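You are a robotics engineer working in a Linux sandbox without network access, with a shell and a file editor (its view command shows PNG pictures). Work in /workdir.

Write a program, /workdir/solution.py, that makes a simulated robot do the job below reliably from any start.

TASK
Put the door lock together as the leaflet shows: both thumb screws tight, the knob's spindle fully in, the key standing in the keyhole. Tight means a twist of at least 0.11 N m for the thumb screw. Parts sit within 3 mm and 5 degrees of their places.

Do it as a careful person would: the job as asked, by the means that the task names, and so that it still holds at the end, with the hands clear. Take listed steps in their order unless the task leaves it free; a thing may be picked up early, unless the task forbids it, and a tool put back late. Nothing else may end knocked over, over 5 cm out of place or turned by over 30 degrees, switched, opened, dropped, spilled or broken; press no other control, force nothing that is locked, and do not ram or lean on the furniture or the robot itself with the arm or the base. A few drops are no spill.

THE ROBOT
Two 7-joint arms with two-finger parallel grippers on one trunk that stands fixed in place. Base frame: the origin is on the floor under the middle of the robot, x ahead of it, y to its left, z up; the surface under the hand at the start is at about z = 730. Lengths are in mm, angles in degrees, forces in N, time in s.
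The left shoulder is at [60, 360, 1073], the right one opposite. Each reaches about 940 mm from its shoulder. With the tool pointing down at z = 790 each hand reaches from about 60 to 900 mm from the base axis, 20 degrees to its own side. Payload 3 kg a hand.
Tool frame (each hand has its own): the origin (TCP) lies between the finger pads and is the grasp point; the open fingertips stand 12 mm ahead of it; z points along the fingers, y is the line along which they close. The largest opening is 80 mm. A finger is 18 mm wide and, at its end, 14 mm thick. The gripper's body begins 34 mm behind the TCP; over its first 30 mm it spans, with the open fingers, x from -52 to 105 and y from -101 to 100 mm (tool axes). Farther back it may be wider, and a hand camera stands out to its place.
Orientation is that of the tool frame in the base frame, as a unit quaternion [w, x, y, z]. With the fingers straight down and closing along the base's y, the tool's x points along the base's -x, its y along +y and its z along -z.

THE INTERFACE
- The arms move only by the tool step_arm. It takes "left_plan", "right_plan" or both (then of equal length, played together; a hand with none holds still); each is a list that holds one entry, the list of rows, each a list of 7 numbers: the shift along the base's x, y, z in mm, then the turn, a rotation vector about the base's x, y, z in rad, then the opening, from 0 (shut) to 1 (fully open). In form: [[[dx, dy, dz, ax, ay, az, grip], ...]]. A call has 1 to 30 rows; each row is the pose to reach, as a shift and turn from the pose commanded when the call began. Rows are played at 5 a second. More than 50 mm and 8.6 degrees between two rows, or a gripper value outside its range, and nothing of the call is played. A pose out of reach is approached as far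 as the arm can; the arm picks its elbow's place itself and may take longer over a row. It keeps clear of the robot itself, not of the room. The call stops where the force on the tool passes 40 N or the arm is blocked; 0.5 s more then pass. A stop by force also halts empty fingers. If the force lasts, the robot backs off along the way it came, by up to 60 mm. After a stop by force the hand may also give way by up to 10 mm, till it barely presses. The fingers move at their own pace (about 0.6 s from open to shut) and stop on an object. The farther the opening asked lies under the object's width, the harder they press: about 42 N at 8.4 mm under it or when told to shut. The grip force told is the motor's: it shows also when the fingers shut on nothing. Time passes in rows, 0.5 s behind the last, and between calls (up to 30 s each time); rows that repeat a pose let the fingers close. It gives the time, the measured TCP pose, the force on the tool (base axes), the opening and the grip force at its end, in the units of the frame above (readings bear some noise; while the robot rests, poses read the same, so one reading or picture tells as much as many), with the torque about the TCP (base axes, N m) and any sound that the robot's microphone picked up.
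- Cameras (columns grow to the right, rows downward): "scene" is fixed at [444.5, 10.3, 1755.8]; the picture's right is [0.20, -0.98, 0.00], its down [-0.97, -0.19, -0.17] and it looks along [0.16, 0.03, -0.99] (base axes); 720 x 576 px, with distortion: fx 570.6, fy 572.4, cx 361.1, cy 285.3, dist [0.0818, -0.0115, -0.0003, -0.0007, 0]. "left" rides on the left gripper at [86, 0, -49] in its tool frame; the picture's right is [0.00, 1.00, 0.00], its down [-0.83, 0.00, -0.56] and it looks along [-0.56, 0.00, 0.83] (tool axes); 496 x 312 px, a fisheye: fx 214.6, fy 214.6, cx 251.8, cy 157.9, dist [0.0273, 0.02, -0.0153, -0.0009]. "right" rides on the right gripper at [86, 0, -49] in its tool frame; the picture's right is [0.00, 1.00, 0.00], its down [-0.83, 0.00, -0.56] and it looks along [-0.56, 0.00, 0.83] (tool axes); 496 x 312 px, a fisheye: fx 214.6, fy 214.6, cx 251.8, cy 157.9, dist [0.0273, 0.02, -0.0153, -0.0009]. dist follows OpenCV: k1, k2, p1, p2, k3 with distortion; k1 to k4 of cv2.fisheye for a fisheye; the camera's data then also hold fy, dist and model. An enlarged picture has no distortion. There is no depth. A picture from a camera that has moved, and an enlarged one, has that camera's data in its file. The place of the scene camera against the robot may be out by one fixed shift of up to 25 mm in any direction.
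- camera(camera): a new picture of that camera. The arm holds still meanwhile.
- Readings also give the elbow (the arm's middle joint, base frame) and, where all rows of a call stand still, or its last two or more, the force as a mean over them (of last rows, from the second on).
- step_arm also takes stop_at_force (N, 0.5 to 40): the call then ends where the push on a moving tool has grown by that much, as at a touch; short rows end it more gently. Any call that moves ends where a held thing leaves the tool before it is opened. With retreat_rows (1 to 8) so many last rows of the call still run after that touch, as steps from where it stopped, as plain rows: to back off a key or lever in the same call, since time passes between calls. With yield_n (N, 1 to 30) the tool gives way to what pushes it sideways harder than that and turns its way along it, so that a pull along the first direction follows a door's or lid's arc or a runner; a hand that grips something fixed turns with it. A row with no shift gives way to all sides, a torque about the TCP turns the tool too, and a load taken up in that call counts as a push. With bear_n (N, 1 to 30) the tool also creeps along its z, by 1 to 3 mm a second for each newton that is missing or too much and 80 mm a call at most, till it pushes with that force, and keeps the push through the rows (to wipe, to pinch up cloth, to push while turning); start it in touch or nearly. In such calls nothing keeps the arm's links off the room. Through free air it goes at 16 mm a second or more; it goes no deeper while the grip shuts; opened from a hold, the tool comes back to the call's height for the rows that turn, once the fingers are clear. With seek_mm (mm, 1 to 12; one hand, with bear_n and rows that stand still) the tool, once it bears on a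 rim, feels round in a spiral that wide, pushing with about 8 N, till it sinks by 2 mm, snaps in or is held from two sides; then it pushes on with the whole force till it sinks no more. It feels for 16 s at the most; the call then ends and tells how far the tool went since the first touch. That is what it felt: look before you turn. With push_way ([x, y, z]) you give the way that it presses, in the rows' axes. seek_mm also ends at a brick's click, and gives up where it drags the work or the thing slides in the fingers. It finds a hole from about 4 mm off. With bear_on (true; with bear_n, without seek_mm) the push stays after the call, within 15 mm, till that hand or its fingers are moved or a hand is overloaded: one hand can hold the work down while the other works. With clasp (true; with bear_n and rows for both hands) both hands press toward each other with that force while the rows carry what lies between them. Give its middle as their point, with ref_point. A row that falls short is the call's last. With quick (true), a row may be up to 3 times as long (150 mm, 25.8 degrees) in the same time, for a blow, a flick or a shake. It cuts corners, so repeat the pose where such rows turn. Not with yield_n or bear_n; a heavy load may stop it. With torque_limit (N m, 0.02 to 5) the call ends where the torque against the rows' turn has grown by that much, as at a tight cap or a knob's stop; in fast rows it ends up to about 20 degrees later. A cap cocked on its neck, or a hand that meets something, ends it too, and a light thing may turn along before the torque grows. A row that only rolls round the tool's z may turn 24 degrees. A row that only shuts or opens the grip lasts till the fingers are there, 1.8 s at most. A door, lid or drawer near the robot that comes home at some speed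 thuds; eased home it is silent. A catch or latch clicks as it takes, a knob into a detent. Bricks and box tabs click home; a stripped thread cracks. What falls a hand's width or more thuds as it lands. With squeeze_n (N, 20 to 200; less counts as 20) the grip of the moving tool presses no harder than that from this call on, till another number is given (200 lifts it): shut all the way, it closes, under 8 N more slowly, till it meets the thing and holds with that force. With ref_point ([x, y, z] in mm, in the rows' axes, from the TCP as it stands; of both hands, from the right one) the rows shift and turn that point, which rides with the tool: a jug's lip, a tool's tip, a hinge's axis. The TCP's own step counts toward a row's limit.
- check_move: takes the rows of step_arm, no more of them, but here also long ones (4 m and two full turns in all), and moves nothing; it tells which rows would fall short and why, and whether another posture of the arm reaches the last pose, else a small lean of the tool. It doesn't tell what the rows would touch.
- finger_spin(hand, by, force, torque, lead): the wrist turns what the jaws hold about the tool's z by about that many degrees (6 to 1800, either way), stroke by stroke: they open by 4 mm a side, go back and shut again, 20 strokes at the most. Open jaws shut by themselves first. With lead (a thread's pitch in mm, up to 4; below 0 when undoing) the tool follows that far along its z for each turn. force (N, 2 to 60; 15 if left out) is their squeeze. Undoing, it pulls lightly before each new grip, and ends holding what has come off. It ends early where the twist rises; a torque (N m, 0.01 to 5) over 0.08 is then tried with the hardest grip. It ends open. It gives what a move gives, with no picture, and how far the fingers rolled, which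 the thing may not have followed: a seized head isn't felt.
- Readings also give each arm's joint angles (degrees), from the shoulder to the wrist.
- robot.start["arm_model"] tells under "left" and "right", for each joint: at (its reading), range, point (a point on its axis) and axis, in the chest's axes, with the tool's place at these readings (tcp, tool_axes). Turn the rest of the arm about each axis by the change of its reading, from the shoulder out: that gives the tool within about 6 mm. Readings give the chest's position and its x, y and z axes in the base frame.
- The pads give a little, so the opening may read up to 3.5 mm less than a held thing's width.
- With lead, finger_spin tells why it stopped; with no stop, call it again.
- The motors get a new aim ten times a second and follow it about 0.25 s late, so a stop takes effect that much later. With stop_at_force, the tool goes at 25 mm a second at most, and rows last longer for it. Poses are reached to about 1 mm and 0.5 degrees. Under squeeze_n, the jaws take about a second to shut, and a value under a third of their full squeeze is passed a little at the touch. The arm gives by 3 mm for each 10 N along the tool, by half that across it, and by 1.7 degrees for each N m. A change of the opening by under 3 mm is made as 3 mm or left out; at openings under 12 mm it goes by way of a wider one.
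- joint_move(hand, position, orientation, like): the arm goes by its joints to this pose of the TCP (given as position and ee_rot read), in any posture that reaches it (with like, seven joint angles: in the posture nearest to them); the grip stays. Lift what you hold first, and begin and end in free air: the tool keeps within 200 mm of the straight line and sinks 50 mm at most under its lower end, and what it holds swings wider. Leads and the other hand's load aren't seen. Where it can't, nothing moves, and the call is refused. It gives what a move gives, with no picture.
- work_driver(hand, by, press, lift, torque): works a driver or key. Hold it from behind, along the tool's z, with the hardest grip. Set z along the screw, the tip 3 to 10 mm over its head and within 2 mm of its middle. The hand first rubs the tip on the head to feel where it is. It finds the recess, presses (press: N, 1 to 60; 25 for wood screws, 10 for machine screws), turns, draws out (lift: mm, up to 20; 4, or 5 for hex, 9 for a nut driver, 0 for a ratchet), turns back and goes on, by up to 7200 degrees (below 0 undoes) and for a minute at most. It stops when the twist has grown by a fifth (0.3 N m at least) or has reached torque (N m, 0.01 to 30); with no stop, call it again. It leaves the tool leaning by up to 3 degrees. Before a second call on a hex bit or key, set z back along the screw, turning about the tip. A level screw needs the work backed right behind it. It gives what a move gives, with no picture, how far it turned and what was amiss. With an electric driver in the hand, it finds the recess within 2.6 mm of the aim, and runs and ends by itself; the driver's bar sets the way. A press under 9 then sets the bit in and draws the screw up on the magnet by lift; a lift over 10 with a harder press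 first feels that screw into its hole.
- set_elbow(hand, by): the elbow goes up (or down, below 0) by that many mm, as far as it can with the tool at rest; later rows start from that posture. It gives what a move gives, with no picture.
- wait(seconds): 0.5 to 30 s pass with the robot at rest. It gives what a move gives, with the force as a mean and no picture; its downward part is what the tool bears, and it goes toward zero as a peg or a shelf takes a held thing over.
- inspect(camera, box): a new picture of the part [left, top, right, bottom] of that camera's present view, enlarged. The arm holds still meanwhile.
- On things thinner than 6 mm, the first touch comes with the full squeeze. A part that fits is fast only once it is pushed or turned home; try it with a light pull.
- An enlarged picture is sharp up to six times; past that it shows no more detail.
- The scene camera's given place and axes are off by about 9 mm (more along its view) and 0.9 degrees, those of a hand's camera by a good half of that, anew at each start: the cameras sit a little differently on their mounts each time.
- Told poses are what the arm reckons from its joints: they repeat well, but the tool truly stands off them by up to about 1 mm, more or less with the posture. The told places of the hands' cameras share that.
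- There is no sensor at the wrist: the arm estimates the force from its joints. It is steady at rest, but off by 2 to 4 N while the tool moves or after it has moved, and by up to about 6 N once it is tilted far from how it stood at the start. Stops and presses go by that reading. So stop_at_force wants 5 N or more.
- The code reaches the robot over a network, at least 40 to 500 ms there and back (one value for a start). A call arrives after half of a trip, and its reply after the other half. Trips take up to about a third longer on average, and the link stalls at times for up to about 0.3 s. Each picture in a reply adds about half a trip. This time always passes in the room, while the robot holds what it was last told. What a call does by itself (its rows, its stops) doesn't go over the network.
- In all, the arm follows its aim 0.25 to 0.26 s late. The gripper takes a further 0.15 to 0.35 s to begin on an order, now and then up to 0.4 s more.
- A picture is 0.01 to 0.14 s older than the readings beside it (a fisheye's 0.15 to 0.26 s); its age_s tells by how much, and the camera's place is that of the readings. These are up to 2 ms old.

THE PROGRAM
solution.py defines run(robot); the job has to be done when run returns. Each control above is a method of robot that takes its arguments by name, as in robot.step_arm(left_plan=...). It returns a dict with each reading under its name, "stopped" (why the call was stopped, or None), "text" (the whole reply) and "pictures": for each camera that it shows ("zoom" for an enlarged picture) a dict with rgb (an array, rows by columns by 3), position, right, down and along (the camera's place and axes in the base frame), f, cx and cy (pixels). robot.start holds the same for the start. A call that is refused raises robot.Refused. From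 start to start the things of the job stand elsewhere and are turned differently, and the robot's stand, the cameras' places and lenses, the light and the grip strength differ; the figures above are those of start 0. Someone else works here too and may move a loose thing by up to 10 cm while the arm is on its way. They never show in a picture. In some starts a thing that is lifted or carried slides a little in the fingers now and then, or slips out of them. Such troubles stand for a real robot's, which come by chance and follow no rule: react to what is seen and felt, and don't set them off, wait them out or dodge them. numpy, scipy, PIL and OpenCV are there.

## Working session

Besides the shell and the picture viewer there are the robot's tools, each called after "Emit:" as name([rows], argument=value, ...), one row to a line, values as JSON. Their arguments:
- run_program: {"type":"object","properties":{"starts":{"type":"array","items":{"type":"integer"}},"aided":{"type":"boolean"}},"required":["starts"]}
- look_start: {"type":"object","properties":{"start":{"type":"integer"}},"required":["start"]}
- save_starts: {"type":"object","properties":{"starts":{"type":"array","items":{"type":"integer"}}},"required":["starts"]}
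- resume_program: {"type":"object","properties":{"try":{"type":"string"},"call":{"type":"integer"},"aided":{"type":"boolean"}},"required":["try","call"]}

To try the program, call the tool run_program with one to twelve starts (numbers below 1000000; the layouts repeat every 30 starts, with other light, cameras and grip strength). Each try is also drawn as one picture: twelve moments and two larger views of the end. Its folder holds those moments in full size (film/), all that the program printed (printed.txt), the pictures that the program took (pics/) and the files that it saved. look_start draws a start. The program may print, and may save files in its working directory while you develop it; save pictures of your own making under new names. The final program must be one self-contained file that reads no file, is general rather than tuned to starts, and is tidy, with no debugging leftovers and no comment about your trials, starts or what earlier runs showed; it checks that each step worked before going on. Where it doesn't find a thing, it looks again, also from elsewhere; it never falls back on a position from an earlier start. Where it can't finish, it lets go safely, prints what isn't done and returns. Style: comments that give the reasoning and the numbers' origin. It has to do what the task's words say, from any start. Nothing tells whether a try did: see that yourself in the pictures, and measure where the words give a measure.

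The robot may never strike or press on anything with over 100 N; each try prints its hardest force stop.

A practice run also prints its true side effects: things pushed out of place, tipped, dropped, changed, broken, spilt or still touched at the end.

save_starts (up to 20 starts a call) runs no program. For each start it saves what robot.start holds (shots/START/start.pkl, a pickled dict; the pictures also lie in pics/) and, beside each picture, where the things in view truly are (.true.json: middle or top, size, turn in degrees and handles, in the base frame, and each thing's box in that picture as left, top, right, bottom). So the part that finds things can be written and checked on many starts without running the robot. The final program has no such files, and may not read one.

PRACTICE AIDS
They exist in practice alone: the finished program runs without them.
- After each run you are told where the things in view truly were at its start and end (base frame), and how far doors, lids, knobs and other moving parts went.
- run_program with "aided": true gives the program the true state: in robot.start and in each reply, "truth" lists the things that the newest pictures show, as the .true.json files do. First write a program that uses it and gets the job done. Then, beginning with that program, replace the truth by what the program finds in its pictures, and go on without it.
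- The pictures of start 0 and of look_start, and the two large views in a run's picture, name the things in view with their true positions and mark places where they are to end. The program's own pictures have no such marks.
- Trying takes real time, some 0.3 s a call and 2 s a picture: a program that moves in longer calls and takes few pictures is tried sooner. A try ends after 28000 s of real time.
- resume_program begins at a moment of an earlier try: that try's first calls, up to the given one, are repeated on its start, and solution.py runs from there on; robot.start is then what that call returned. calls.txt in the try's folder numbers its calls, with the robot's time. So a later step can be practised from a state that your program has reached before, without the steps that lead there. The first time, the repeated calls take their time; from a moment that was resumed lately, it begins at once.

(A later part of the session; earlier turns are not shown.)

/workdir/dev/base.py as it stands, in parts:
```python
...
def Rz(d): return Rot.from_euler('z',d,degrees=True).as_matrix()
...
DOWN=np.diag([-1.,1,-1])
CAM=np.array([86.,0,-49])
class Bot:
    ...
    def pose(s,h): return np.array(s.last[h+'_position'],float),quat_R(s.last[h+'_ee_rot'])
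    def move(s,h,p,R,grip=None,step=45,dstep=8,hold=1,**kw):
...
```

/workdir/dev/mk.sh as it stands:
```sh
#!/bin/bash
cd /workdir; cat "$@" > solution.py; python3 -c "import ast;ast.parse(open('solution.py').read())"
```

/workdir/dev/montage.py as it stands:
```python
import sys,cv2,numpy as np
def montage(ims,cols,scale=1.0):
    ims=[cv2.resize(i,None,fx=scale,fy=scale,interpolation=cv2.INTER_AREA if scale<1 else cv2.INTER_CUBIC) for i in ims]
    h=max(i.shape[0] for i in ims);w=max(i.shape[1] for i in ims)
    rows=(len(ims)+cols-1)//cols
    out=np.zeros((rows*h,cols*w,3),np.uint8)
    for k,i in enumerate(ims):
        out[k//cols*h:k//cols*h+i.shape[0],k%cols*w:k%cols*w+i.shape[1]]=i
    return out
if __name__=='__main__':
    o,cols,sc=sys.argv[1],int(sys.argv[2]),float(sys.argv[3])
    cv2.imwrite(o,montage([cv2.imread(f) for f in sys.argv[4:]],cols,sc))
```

View /workdir/out/a.png

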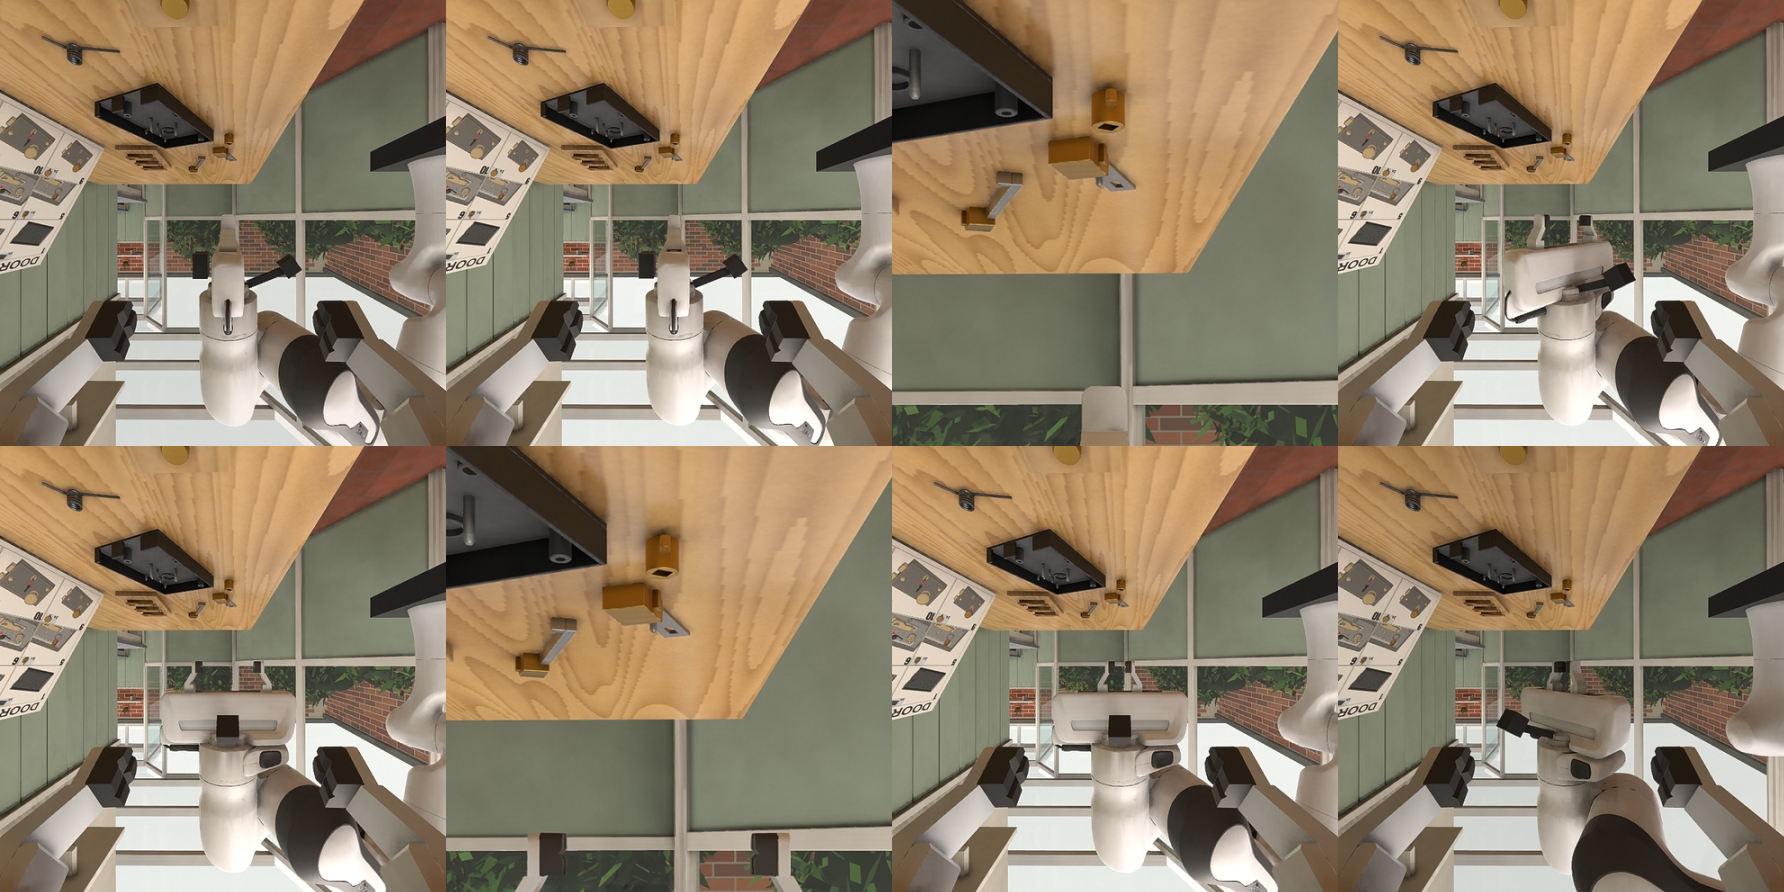

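```bash
cd /workdir
cat >> dev/base.py <<'E'
    def fish(s,h):
        return s.r.start['pictures'][h]
    def campose(s,h):
        p,R=s.pose(h)
        A=np.array([[0,1,0],[-0.8268,0,-0.5625],[-0.5625,0,0.8268]]).T
        return p+R@CAM,R@A
    def zoom(s,h,P,rad,tag=None):
        c,A=s.campose(h); q=A.T@(np.array(P,float)-c)
        return s.window(h,q[:2]/q[2],rad*np.linalg.norm(q)/q[2]**2,tag)
    def window(s,h,mid,half,tag=None):
        k=s.fish(h)
        def px(n):
            r=np.linalg.norm(n,axis=-1,keepdims=True)+1e-9; t=np.arctan(r); d=k['dist']
            td=t*(1+d[0]*t**2+d[1]*t**4+d[2]*t**6+d[3]*t**8)
            return n/r*td*[k['f'],k['fy']]+[k['cx'],k['cy']]
        e=px(mid+half*np.array([[-1,0],[1,0],[0,-1],[0,1.]]))
        box=[max(0,e[0,0]),max(0,e[2,1]),min(496,e[1,0]),min(312,e[3,1])]
        z=s.r.inspect(camera=h,box=[int(round(v)) for v in box])['pictures']['zoom']
        z=dict(z); z['hand']=h; z['tcp'],z['R']=s.pose(h); z['tag']=tag; z['width']=s.last[h+'_grip_width']; z['q']=s.last[h+'_joint angles']
        if not hasattr(s,'shots'): s.shots=[]
        s.shots.append(z); return z
    def reach(s,h,p,R):
        p0,R0=s.pose(h)
        row=[*(np.array(p)-p0),*Rot.from_matrix(R@R0.T).as_rotvec(),1]
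        return 'every row' in s.r.check_move(**{h+'_plan':[[[float(x) for x in row]]]})['text']
    def save(s,name='shots.pkl'): pickle.dump(s.shots,open(name,'wb'))
E
cat > dev/e3.py <<'E'
def run(robot):
    b=Bot(robot)
    def orbit(h,name,P,rad,zt,views,extra=()):
        P=np.array(P,float)
        for yaw,back in views:
            R=Rz(yaw)@DOWN
            # camera 'back' mm from the target horizontally, TCP at height zt
            cam=np.array([P[0],P[1],zt+49])+Rz(yaw)@[-back,0,0]
            p=cam-R@CAM
            if not b.reach(h,p,R): print('skip',name,yaw,back); continue
            r=b.move(h,p,R,hold=3)
            if r['stopped']: print(name,r['stopped'])
            b.zoom(h,P,rad,name)
            for Q,rr in extra: b.zoom(h,Q,rr,name)
    def loc(c,yaw,x,y,z): return np.array([c[0],c[1],0])+Rz(yaw)@[x,y,0]+[0,0,z]
    V=[(0,10),(0,120),(60,110),(115,100),(115,10),(0,60),(-60,110),(-120,100),(-170,90),(-170,10),(-90,10)]
    b.move('right',[560,-350,1000],DOWN)
    c=(726,135)
    orbit('left','case',[726,135,742],98,835,V,[(loc(c,-68,x,y,740),48) for x in(-40,40) for y in (-20,22)])
    orbit('left','dead',[623,333,737],66,790,V[::-1],[(loc((623,333),-72,x,0,737),36) for x in(-28,32)])
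    orbit('left','latch',[714,416,737],78,790,V,[(loc((714,416),72,x,0,737),30) for x in(-50,50)])
    orbit('left','foll',[616,204,739],22,785,V[::-1])
    orbit('left','lever',[825,347,752],40,785,V,[([825,347,745],100)])
    b.move('left',[560,400,1000],DOWN)
    W=[(-a,d) for a,d in V]
    orbit('right','spring',[756,-12,737],38,800,W)
    orbit('right','cover',[792,-136,752],98,835,W[::-1],[(loc((792,-136),177,-40,22,755),28),(loc((792,-136),177,0,-35,752),28)])
    W2=[(a,d*1.5) for a,d in W]
    orbit('right','knob',[570,-193,767],45,835,W2,[([649,-187,785],35),([648,-120,770],40),([649,-172,760],110)])
    b.save()
E
dev/mk.sh dev/base.py dev/e3.py
```

```text
(no output)
```

Emit:
run_program(starts=[0])

```text
start 0: the program ran to its end; ended at 285 s after 407 calls; force stops 0; side effects: none; picture: runs/007_start0/film.png
truly, at the start (base frame, mm): lock case middle [726.0, 135.0, 742.0], turned -68.0 degrees; dead bolt middle [623.0, 333.0, 737.0], turned -72.0 degrees; latch bolt middle [714.0, 416.0, 737.0], turned 72.0 degrees; square-holed follower middle [616.0, 204.0, 739.0], turned 152.0 degrees; latch spring middle [756.0, -12.0, 737.0], turned 150.0 degrees; lock lever middle [829.0, 402.0, 751.0], turned -4.0 degrees; lock lever middle [825.0, 347.0, 751.0], turned -4.0 degrees; lock lever middle [822.0, 293.0, 751.0], turned -4.0 degrees; lock cover middle [792.0, -136.0, 755.0], turned 177.0 degrees; door knob middle [570.0, -193.0, 767.0], turned -126.0 degrees; iron key middle [649.0, -187.0, 774.0], turned -90.0 degrees; thumb screw middle [648.0, -97.0, 767.0], turned -90.0 degrees; thumb screw middle [648.0, -142.0, 767.0], turned -90.0 degrees; screw holder middle [649.0, -172.0, 748.0], turned -90.0 degrees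; cover holder middle [775.0, -149.0, 739.0], turned -78.0 degrees; lever holder middle [829.0, 347.0, 740.0], turned -94.0 degrees
truly, at the end (base frame, mm): lock case middle [726.0, 135.0, 742.0], turned -68.0 degrees; dead bolt middle [623.0, 333.0, 737.0], turned -72.0 degrees; latch bolt middle [714.0, 416.0, 737.0], turned 72.0 degrees; square-holed follower middle [616.0, 204.0, 739.0], turned 152.0 degrees; latch spring middle [756.0, -12.0, 737.0], turned 150.0 degrees; lock lever middle [829.0, 402.0, 751.0], turned -4.0 degrees; lock lever middle [825.0, 347.0, 751.0], turned -4.0 degrees; lock lever middle [822.0, 293.0, 751.0], turned -4.0 degrees; lock cover middle [792.0, -136.0, 755.0], turned 177.0 degrees; door knob middle [570.0, -193.0, 767.0], turned -126.0 degrees; iron key middle [649.0, -187.0, 774.0], turned -90.0 degrees; thumb screw middle [648.0, -97.0, 767.0], turned -90.0 degrees; thumb screw middle [648.0, -142.0, 767.0], turned -90.0 degrees; screw holder middle [649.0, -172.0, 748.0], turned -90.0 degrees; cover holder middle [775.0, -149.0, 739.0], turned -78.0 degrees; lever holder middle [829.0, 347.0, 740.0], turned -94.0 degrees
skip lever 0 10
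skip spring 0 10
skip spring -115 100
skip spring 90 10
skip cover 0 10
```

```bash
cd /workdir; cp runs/007_start0/shots.pkl dev/orbit0.pkl; python3 - <<'E'
import pickle,sys,cv2
sys.path.insert(0,'dev')
from montage import montage
S=pickle.load(open('dev/orbit0.pkl','rb'))
import collections
I=collections.defaultdict(list)
for i,s in enumerate(S): I[s['tag']].append(i)
print({k:(v[0],v[-1]) for k,v in I.items()})
def m(ids,o,c=4):
    ims=[]
    for i in ids:
        im=S[i]['rgb'][:,:,::-1].copy(); cv2.putText(im,str(i),(5,25),0,0.8,(255,0,0),2); ims.append(im)
    cv2.imwrite(o,montage(ims,c))
m([I['dead'][0],I['dead'][4],I['dead'][8],I['latch'][3],I['latch'][4],I['latch'][8],I['foll'][0],I['foll'][3],I['lever'][0],I['lever'][6],I['spring'][0],I['spring'][3]],'out/a.png')
m([I['cover'][0],I['cover'][3],I['cover'][7],I['cover'][5]]+I['knob'][4:8]+I['knob'][8:12],'out/b.png')
E
```

```text
{'case': (0, 54), 'dead': (55, 87), 'latch': (88, 120), 'foll': (121, 131), 'lever': (132, 151), 'spring': (152, 159), 'cover': (160, 189), 'knob': (190, 233)}
```

View /workdir/out/a.png

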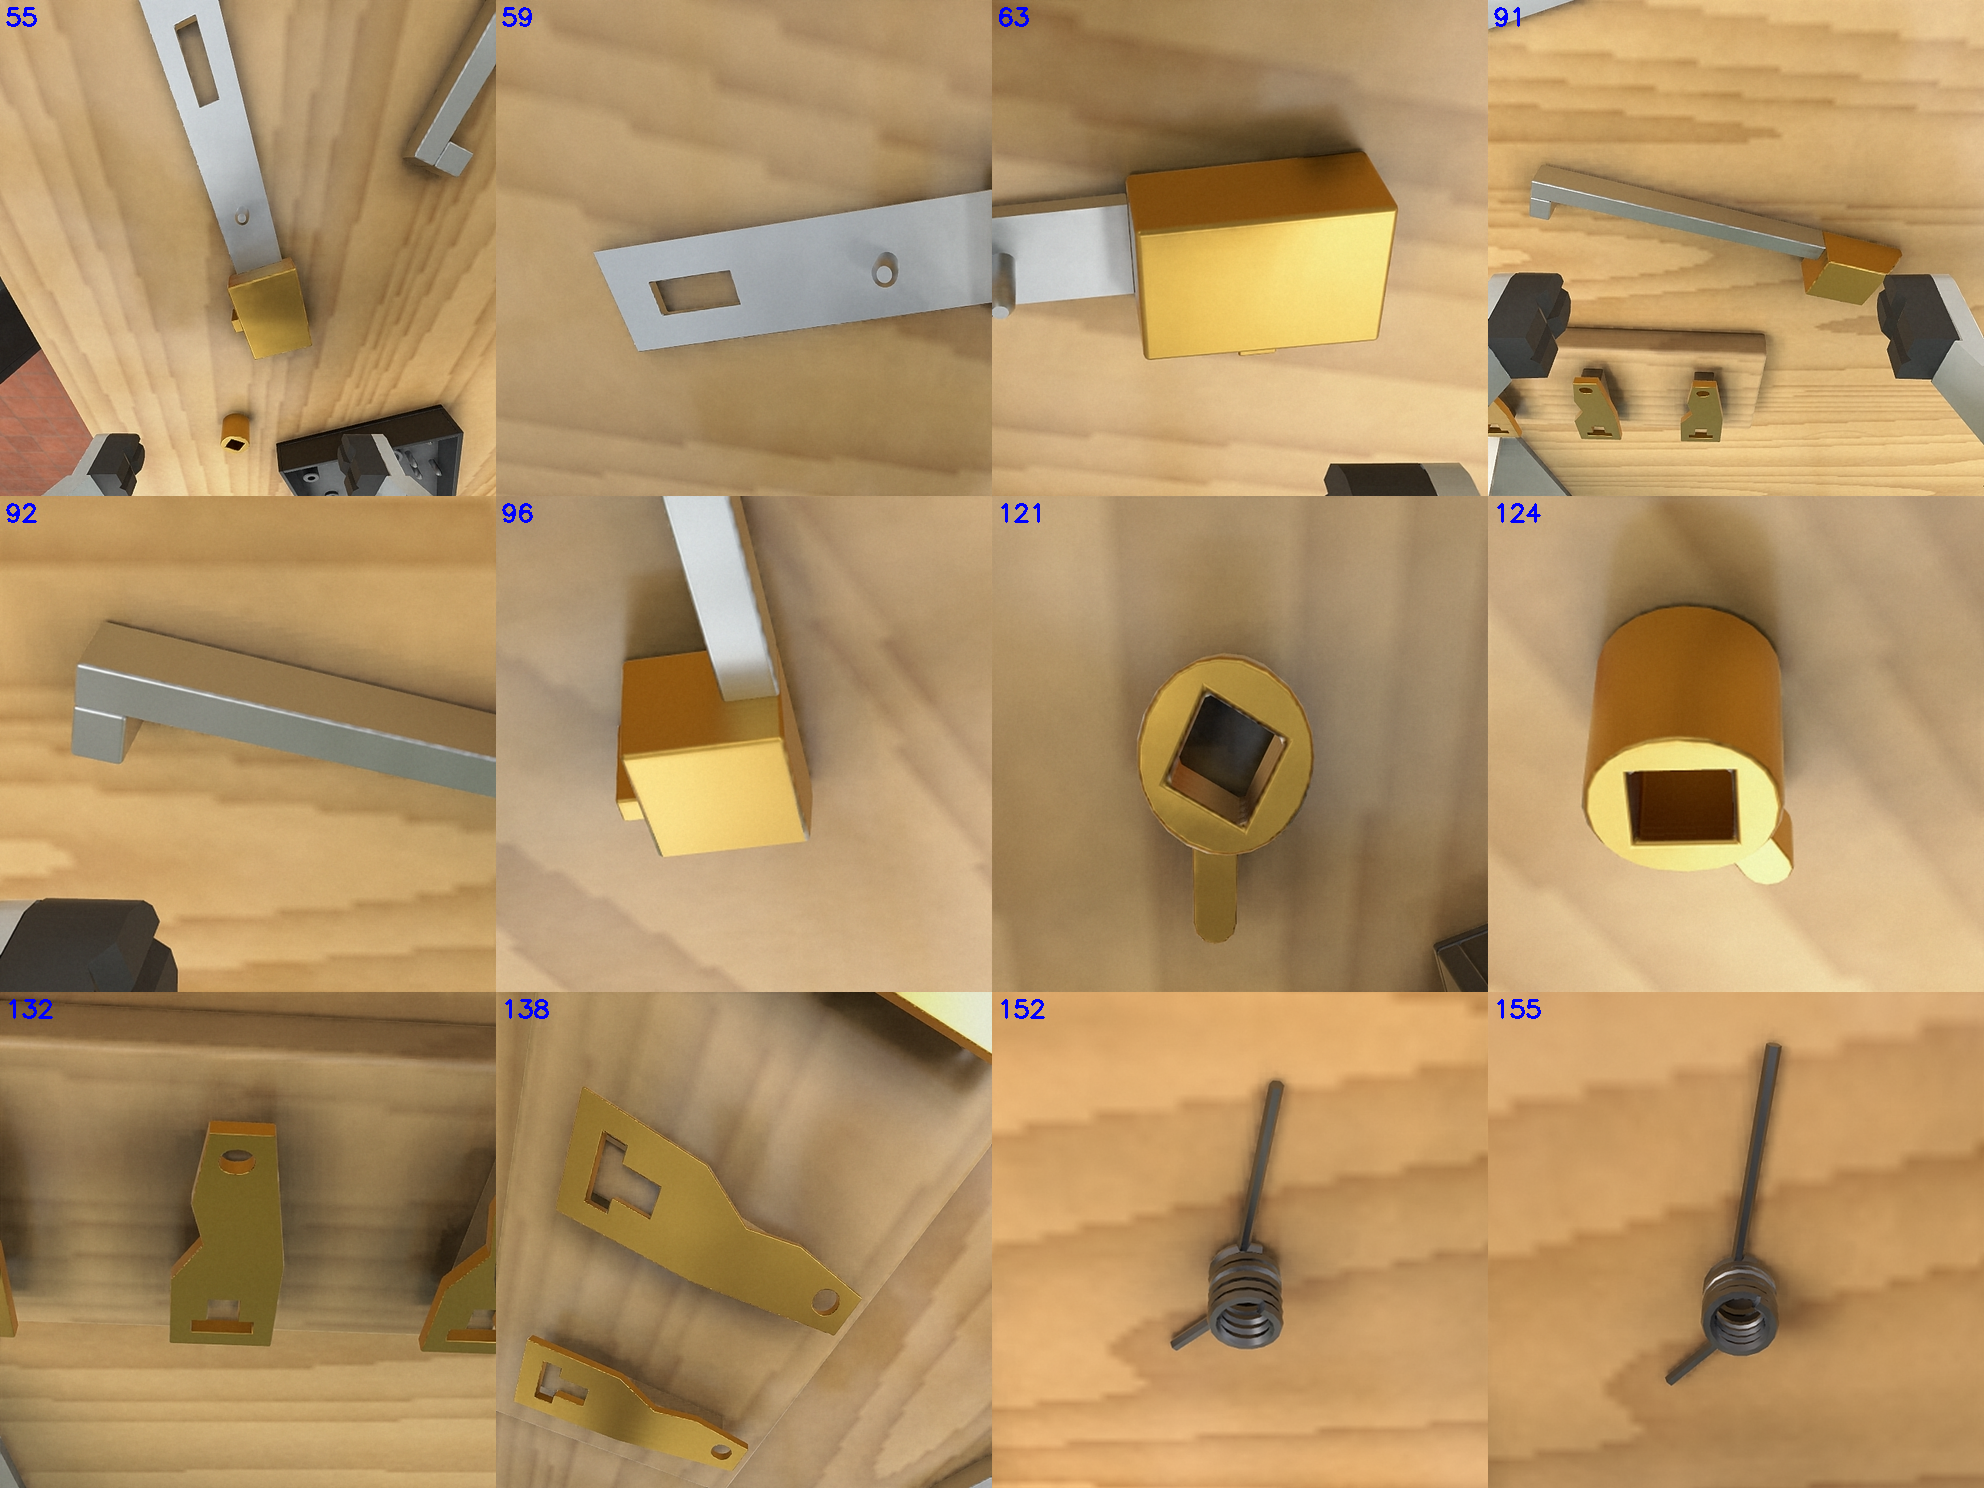

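View /workdir/out/b.png

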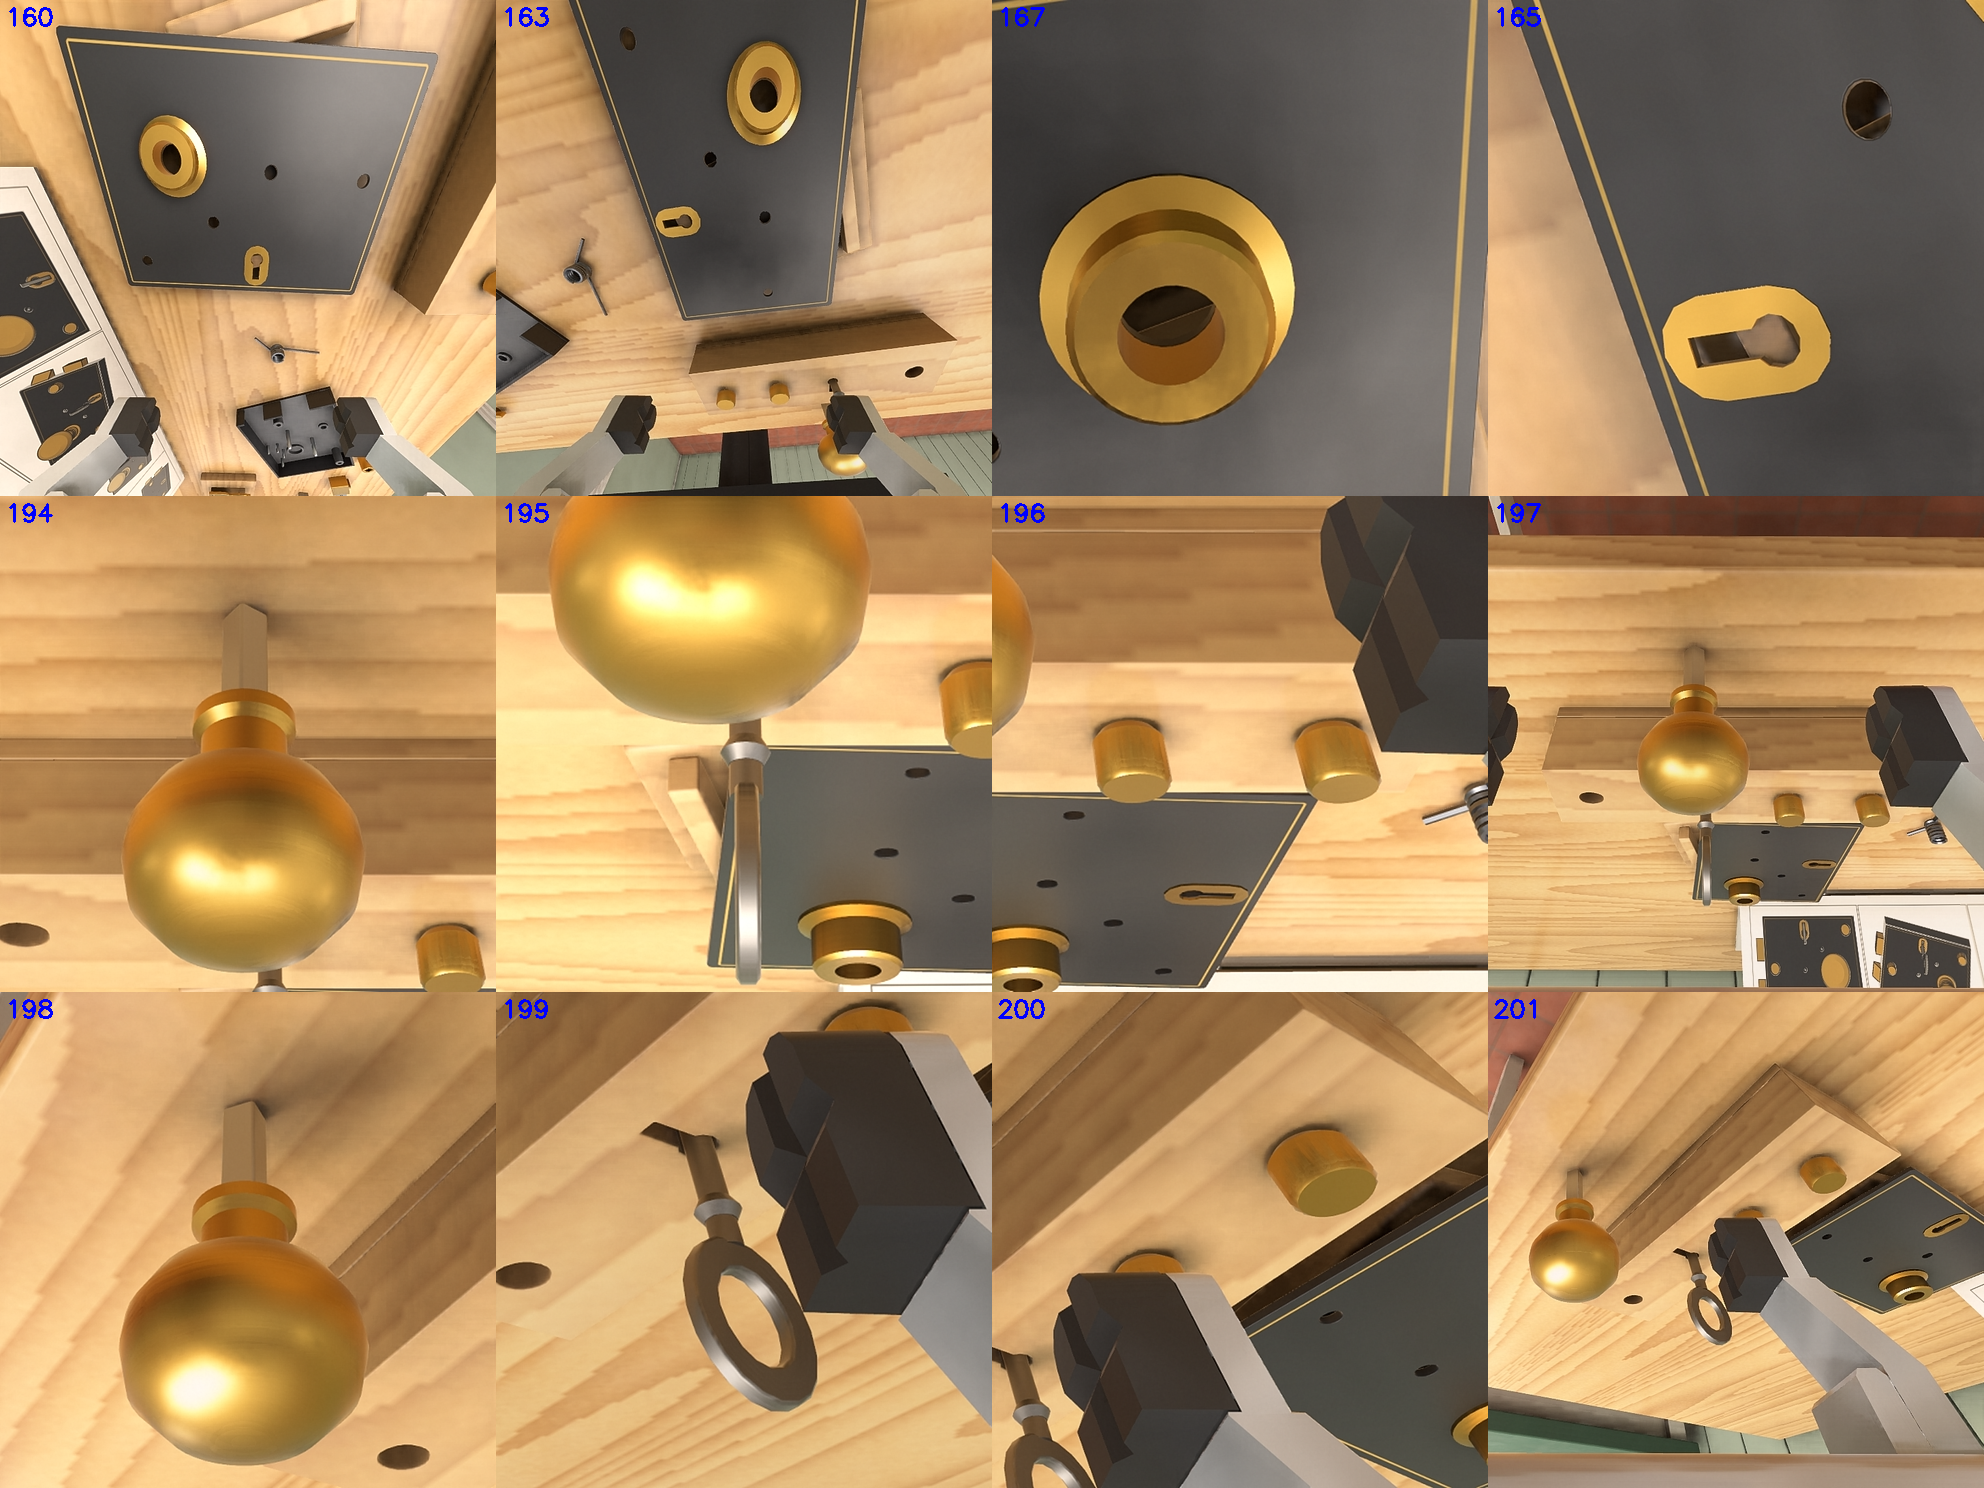

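```bash
cd /workdir
python3 - <<'E'
import pickle,numpy as np
from scipy.spatial.transform import Rotation as Rot
S=pickle.load(open('dev/orbit0.pkl','rb'))
np.set_printoptions(precision=4,suppress=True)
for h in ('left','right'):
    o=[];a=[]
    for s in S:
        if s['hand']!=h: continue
        A=np.array([s['right'],s['down'],s['along']]).T
        o.append(s['R'].T@(s['position']-s['tcp'])); a.append(s['R'].T@A)
    o=np.array(o);a=np.array(a)
    print(h,o.mean(0),o.std(0)); print(a.mean(0),a.std(0).max())
for s in S[:12]: print(s['position'],s['along'],s['tcp'],s['f'])
for k in range(0,30,3):
    d=pickle.load(open(f'shots/{k}/start.pkl','rb'))
    for h in ('left','right'):
        m=d['arm_model'][h]; R=np.array(m['tool_axes']).T; p=d['pictures'][h]
        print(k,h,R.T@(p['position']-np.array(d[h+'_position'])),R.T@p['along'],p['cx'],p['cy'],p['dist'],end=' | ')
    print()
E
```

```text
left [ 85.938    0.0517 -48.9963] [0.6754 0.6243 0.1711]
[[ 0.0002 -0.8268 -0.5625]
 [ 1.      0.0002  0.0001]
 [ 0.     -0.5625  0.8268]] 0.000920274859110788
right [ 86.033    0.0325 -48.4029] [0.3155 0.3255 0.1997]
[[-0.0002 -0.8269 -0.5624]
 [ 1.     -0.0002  0.    ]
 [-0.0001 -0.5624  0.8269]] 0.0007928789432898637
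[716.6 134.4 883.9] [ 0.5624  0.0005 -0.8269] [801.8 134.6 834.7] 229.7
[716.7 134.4 884. ] [ 0.5625  0.0006 -0.8268] [801.8 134.6 834.7] 378.7
[716.7 134.4 884. ] [ 0.5625  0.0006 -0.8268] [801.8 134.6 834.7] 477.3
[716.7 134.4 884.1] [ 0.5625  0.0005 -0.8268] [801.8 134.6 834.7] 452.9
[716.7 134.4 884.1] [ 0.5625  0.0006 -0.8268] [801.8 134.6 834.7] 640.7
[606.4 135.4 884. ] [ 0.5626  0.0001 -0.8267] [691.6 135.3 835. ] 415.9
[606.4 135.4 884. ] [ 0.5625  0.0001 -0.8267] [691.6 135.3 835. ] 811.0
[606.4 135.4 884. ] [ 0.5625  0.0001 -0.8268] [691.6 135.3 835. ] 898.5
[606.4 135.4 884. ] [ 0.5625  0.0001 -0.8267] [691.6 135.3 835. ] 876.0
[606.4 135.4 884. ] [ 0.5625  0.0001 -0.8267] [691.6 135.3 835. ] 987.0
[673.1  39.7 884.7] [ 0.2768  0.4854 -0.8294] [714.7 114.5 835.4] 408.7
[673.1  39.7 884.8] [ 0.2768  0.4853 -0.8293] [714.7 114.5 835.4] 885.2
0 left [ 85.0949  -0.3364 -49.0086] [-0.5625  0.0006  0.8269] 251.8 157.9 [ 0.0273  0.02   -0.0153 -0.0009] | 0 right [ 85.6048  -0.194  -48.3915] [-0.5624  0.0004  0.8268] 251.8 157.9 [ 0.0273  0.02   -0.0153 -0.0009] | 
3 left [ 85.1755  -0.1062 -49.0426] [-0.5629 -0.0004  0.8265] 251.8 157.9 [ 0.0273  0.02   -0.0153 -0.0009] | 3 right [ 86.1467  -0.262  -48.3949] [-0.5626 -0.0005  0.8268] 251.8 157.9 [ 0.0273  0.02   -0.0153 -0.0009] | 
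6 left [ 85.0803  -0.8255 -48.634 ] [-0.561  -0.0011  0.8278] 251.8 157.9 [ 0.0273  0.02   -0.0153 -0.0009] | 6 right [ 85.8855   0.0322 -48.4258] [-0.5611 -0.0011  0.8278] 251.8 157.9 [ 0.0273  0.02   -0.0153 -0.0009] | 
9 left [ 85.3146  -0.2171 -48.8744] [-0.5625 -0.0006  0.8268] 251.8 157.9 [ 0.0273  0.02   -0.0153 -0.0009] | 9 right [ 85.7806  -0.2123 -48.4343] [-0.5628 -0.001   0.8265] 251.8 157.9 [ 0.0273  0.02   -0.0153 -0.0009] | 
12 left [ 85.2342  -0.1385 -48.8404] [-0.5637 -0.0009  0.826 ] 251.8 157.9 [ 0.0273  0.02   -0.0153 -0.0009] | 12 right [ 85.8047  -0.1946 -48.5918] [-0.5636 -0.0008  0.826 ] 251.8 157.9 [ 0.0273  0.02   -0.0153 -0.0009] | 
15 left [ 87.1321   0.3087 -48.8224] [-0.5631  0.0007  0.8263] 251.8 157.9 [ 0.0273  0.02   -0.0153 -0.0009] | 15 right [ 86.5104   0.3499 -48.383 ] [-0.5632  0.0008  0.8264] 251.8 157.9 [ 0.0273  0.02   -0.0153 -0.0009] | 
18 left [ 86.1237  -0.7446 -48.5573] [-0.5627  0.0002  0.8266] 251.8 157.9 [ 0.0273  0.02   -0.0153 -0.0009] | 18 right [ 86.0239  -0.4344 -48.157 ] [-0.5629  0.0004  0.8265] 251.8 157.9 [ 0.0273  0.02   -0.0153 -0.0009] | 
21 left [ 86.5657  -0.2218 -48.7607] [-0.5615  0.0001  0.8275] 251.8 157.9 [ 0.0273  0.02   -0.0153 -0.0009] | 21 right [ 86.4145  -0.1231 -48.274 ] [-0.5613  0.0001  0.8276] 251.8 157.9 [ 0.0273  0.02   -0.0153 -0.0009] | 
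24 left [ 87.0707   0.2603 -48.8521] [-0.5626 -0.0007  0.8268] 251.8 157.9 [ 0.0273  0.02   -0.0153 -0.0009] | 24 right [ 86.2101   0.4079 -48.2829] [-0.5627 -0.0008  0.8267] 251.8 157.9 [ 0.0273  0.02   -0.0153 -0.0009] | 
27 left [ 89.4158  -0.7959 -46.6807] [-0.5628  0.0013  0.8268] 251.8 157.9 [ 0.0273  0.02   -0.0153 -0.0009] | 27 right [ 86.0294   0.0129 -48.1483] [-0.5626  0.0013  0.8268] 251.8 157.9 [ 0.0273  0.02   -0.0153 -0.0009] | 
```

```bash
cd /workdir; python3 - <<'E'
import pickle,numpy as np
from scipy.spatial.transform import Rotation as Rot
S=pickle.load(open('dev/orbit0.pkl','rb'))
np.set_printoptions(precision=2,suppress=True,linewidth=200)
A0=np.array([[0,1,0],[-0.8268,0,-0.5625],[-0.5625,0,0.8268]]).T
last=None
for h in ('left','right'):
  M=[];b=[]
  for s in S:
    if s['hand']!=h or (last is not None and np.allclose(last,s['tcp'])): continue
    last=s['tcp']
    A=np.array([s['right'],s['down'],s['along']]).T
    R=A@A0.T
    M.append(np.hstack([R,np.eye(3)])); b.append(s['position']-s['tcp'])
    if len(M)%5==0: print(h,s['tcp'],s['position']-s['tcp']-R@[86,0,-48.7],np.degrees(Rot.from_matrix(R@s['R'].T).as_rotvec()),np.array(s['q']))
  M=np.vstack(M);b=np.hstack(b); x=np.linalg.lstsq(M,b,rcond=1e-2)[0]; print(x,(M@x-b).reshape(-1,3).std(0))
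E
```

```text
left [693.5 203.3 835.1] [ 0.72 -0.09  0.23] [-0.   -0.01 -0.02] [ 43.2  41.8 -32.5 101.9  30.   45.5 111. ]
left [651.6 122.4 835. ] [ 0.97 -0.19  0.21] [ 0.01 -0.01  0.03] [   1.    36.4   22.2  106.5  -20.3   41.2 -135.3]
left [630.2 345.2 790.4] [ 0.96 -0.16  0.01] [-0.02 -0.04 -0.04] [ -10.3   31.7   11.   121.4  -12.1   28.1 -110.4]
left [611.3 312.6 789.8] [ 1.01 -0.21  0.38] [-0.03  0.02 -0.01] [ 31.1  32.3 -24.  124.4  28.   28.1  45.4]
left [701.8 394.7 789.9] [ 0.83 -0.05  0.44] [ 0.06 -0.02 -0.04] [ 19.6  43.2 -23.9 103.8  26.4  38.6  40.1]
left [720.7 427.5 789.7] [ 0.79 -0.24  0.22] [ 0.08 -0.01  0.02] [ -14.6   43.3    9.5   99.2  -10.1   38.4 -119.5]
left [541.9 190.6 785.5] [ 1.09 -0.21  0.15] [ 0.11 -0.08  0.04] [  -5.1   27.8   21.3  132.7  -25.3   23.5 -132.6]
left [584.  273.2 785.7] [ 0.85 -0.07  0.15] [ 0.03 -0.09  0.04] [ 46.7  33.9 -33.6 127.5  39.9  29.2  96.7]
left [791.2 346.9 785.6] [ 0.7 -0.   0.1] [ 0.03  0.   -0.01] [  9.8  54.9 -11.6  78.2  12.6  48.2  -5.4]
left [813.5 367.1 785.4] [0.84 0.11 0.23] [-0.02 -0.03 -0.  ] [  1.9  58.8  -3.6  69.7   4.3  51.4 -62.7]
[ 85.99   0.05 -24.49   0.89  -0.17  24.5 ] [0.16 0.16 0.15]
right [743.8 -32.4 800.5] [ 0.09 -0.59 -0.44] [ 0.03  0.07 -0.  ] [ 32.2  58.9  -9.8  67.8  10.1  54.3 -38.8]
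right [ 716.7 -122.9  835.4] [ 0.29 -0.55 -0.49] [-0.03 -0.06 -0.04] [  12.8   43.3    8.3   90.7   -7.6   46.5 -145.8]
right [ 759.9 -204.9  835.5] [ 0.32 -0.13 -0.52] [-0.03 -0.05  0.02] [ 42.6  55.2 -40.   82.8  39.   56.5 107.9]
right [ 476.1 -193.1  834.7] [ 0.48 -0.   -0.42] [ 0.03  0.03 -0.08] [ 50.8  12.5 -26.5 146.8  14.6  22.8  11. ]
right [ 530.3 -261.3  835.1] [ 0.15 -0.26 -0.23] [ 0.04 -0.03 -0.07] [ 28.7  15.1 -15.5 141.2   9.9  24.3 -55.5]
[ 86.02   0.02 -24.19   0.25  -0.27  24.2 ] [0.18 0.18 0.16]
```

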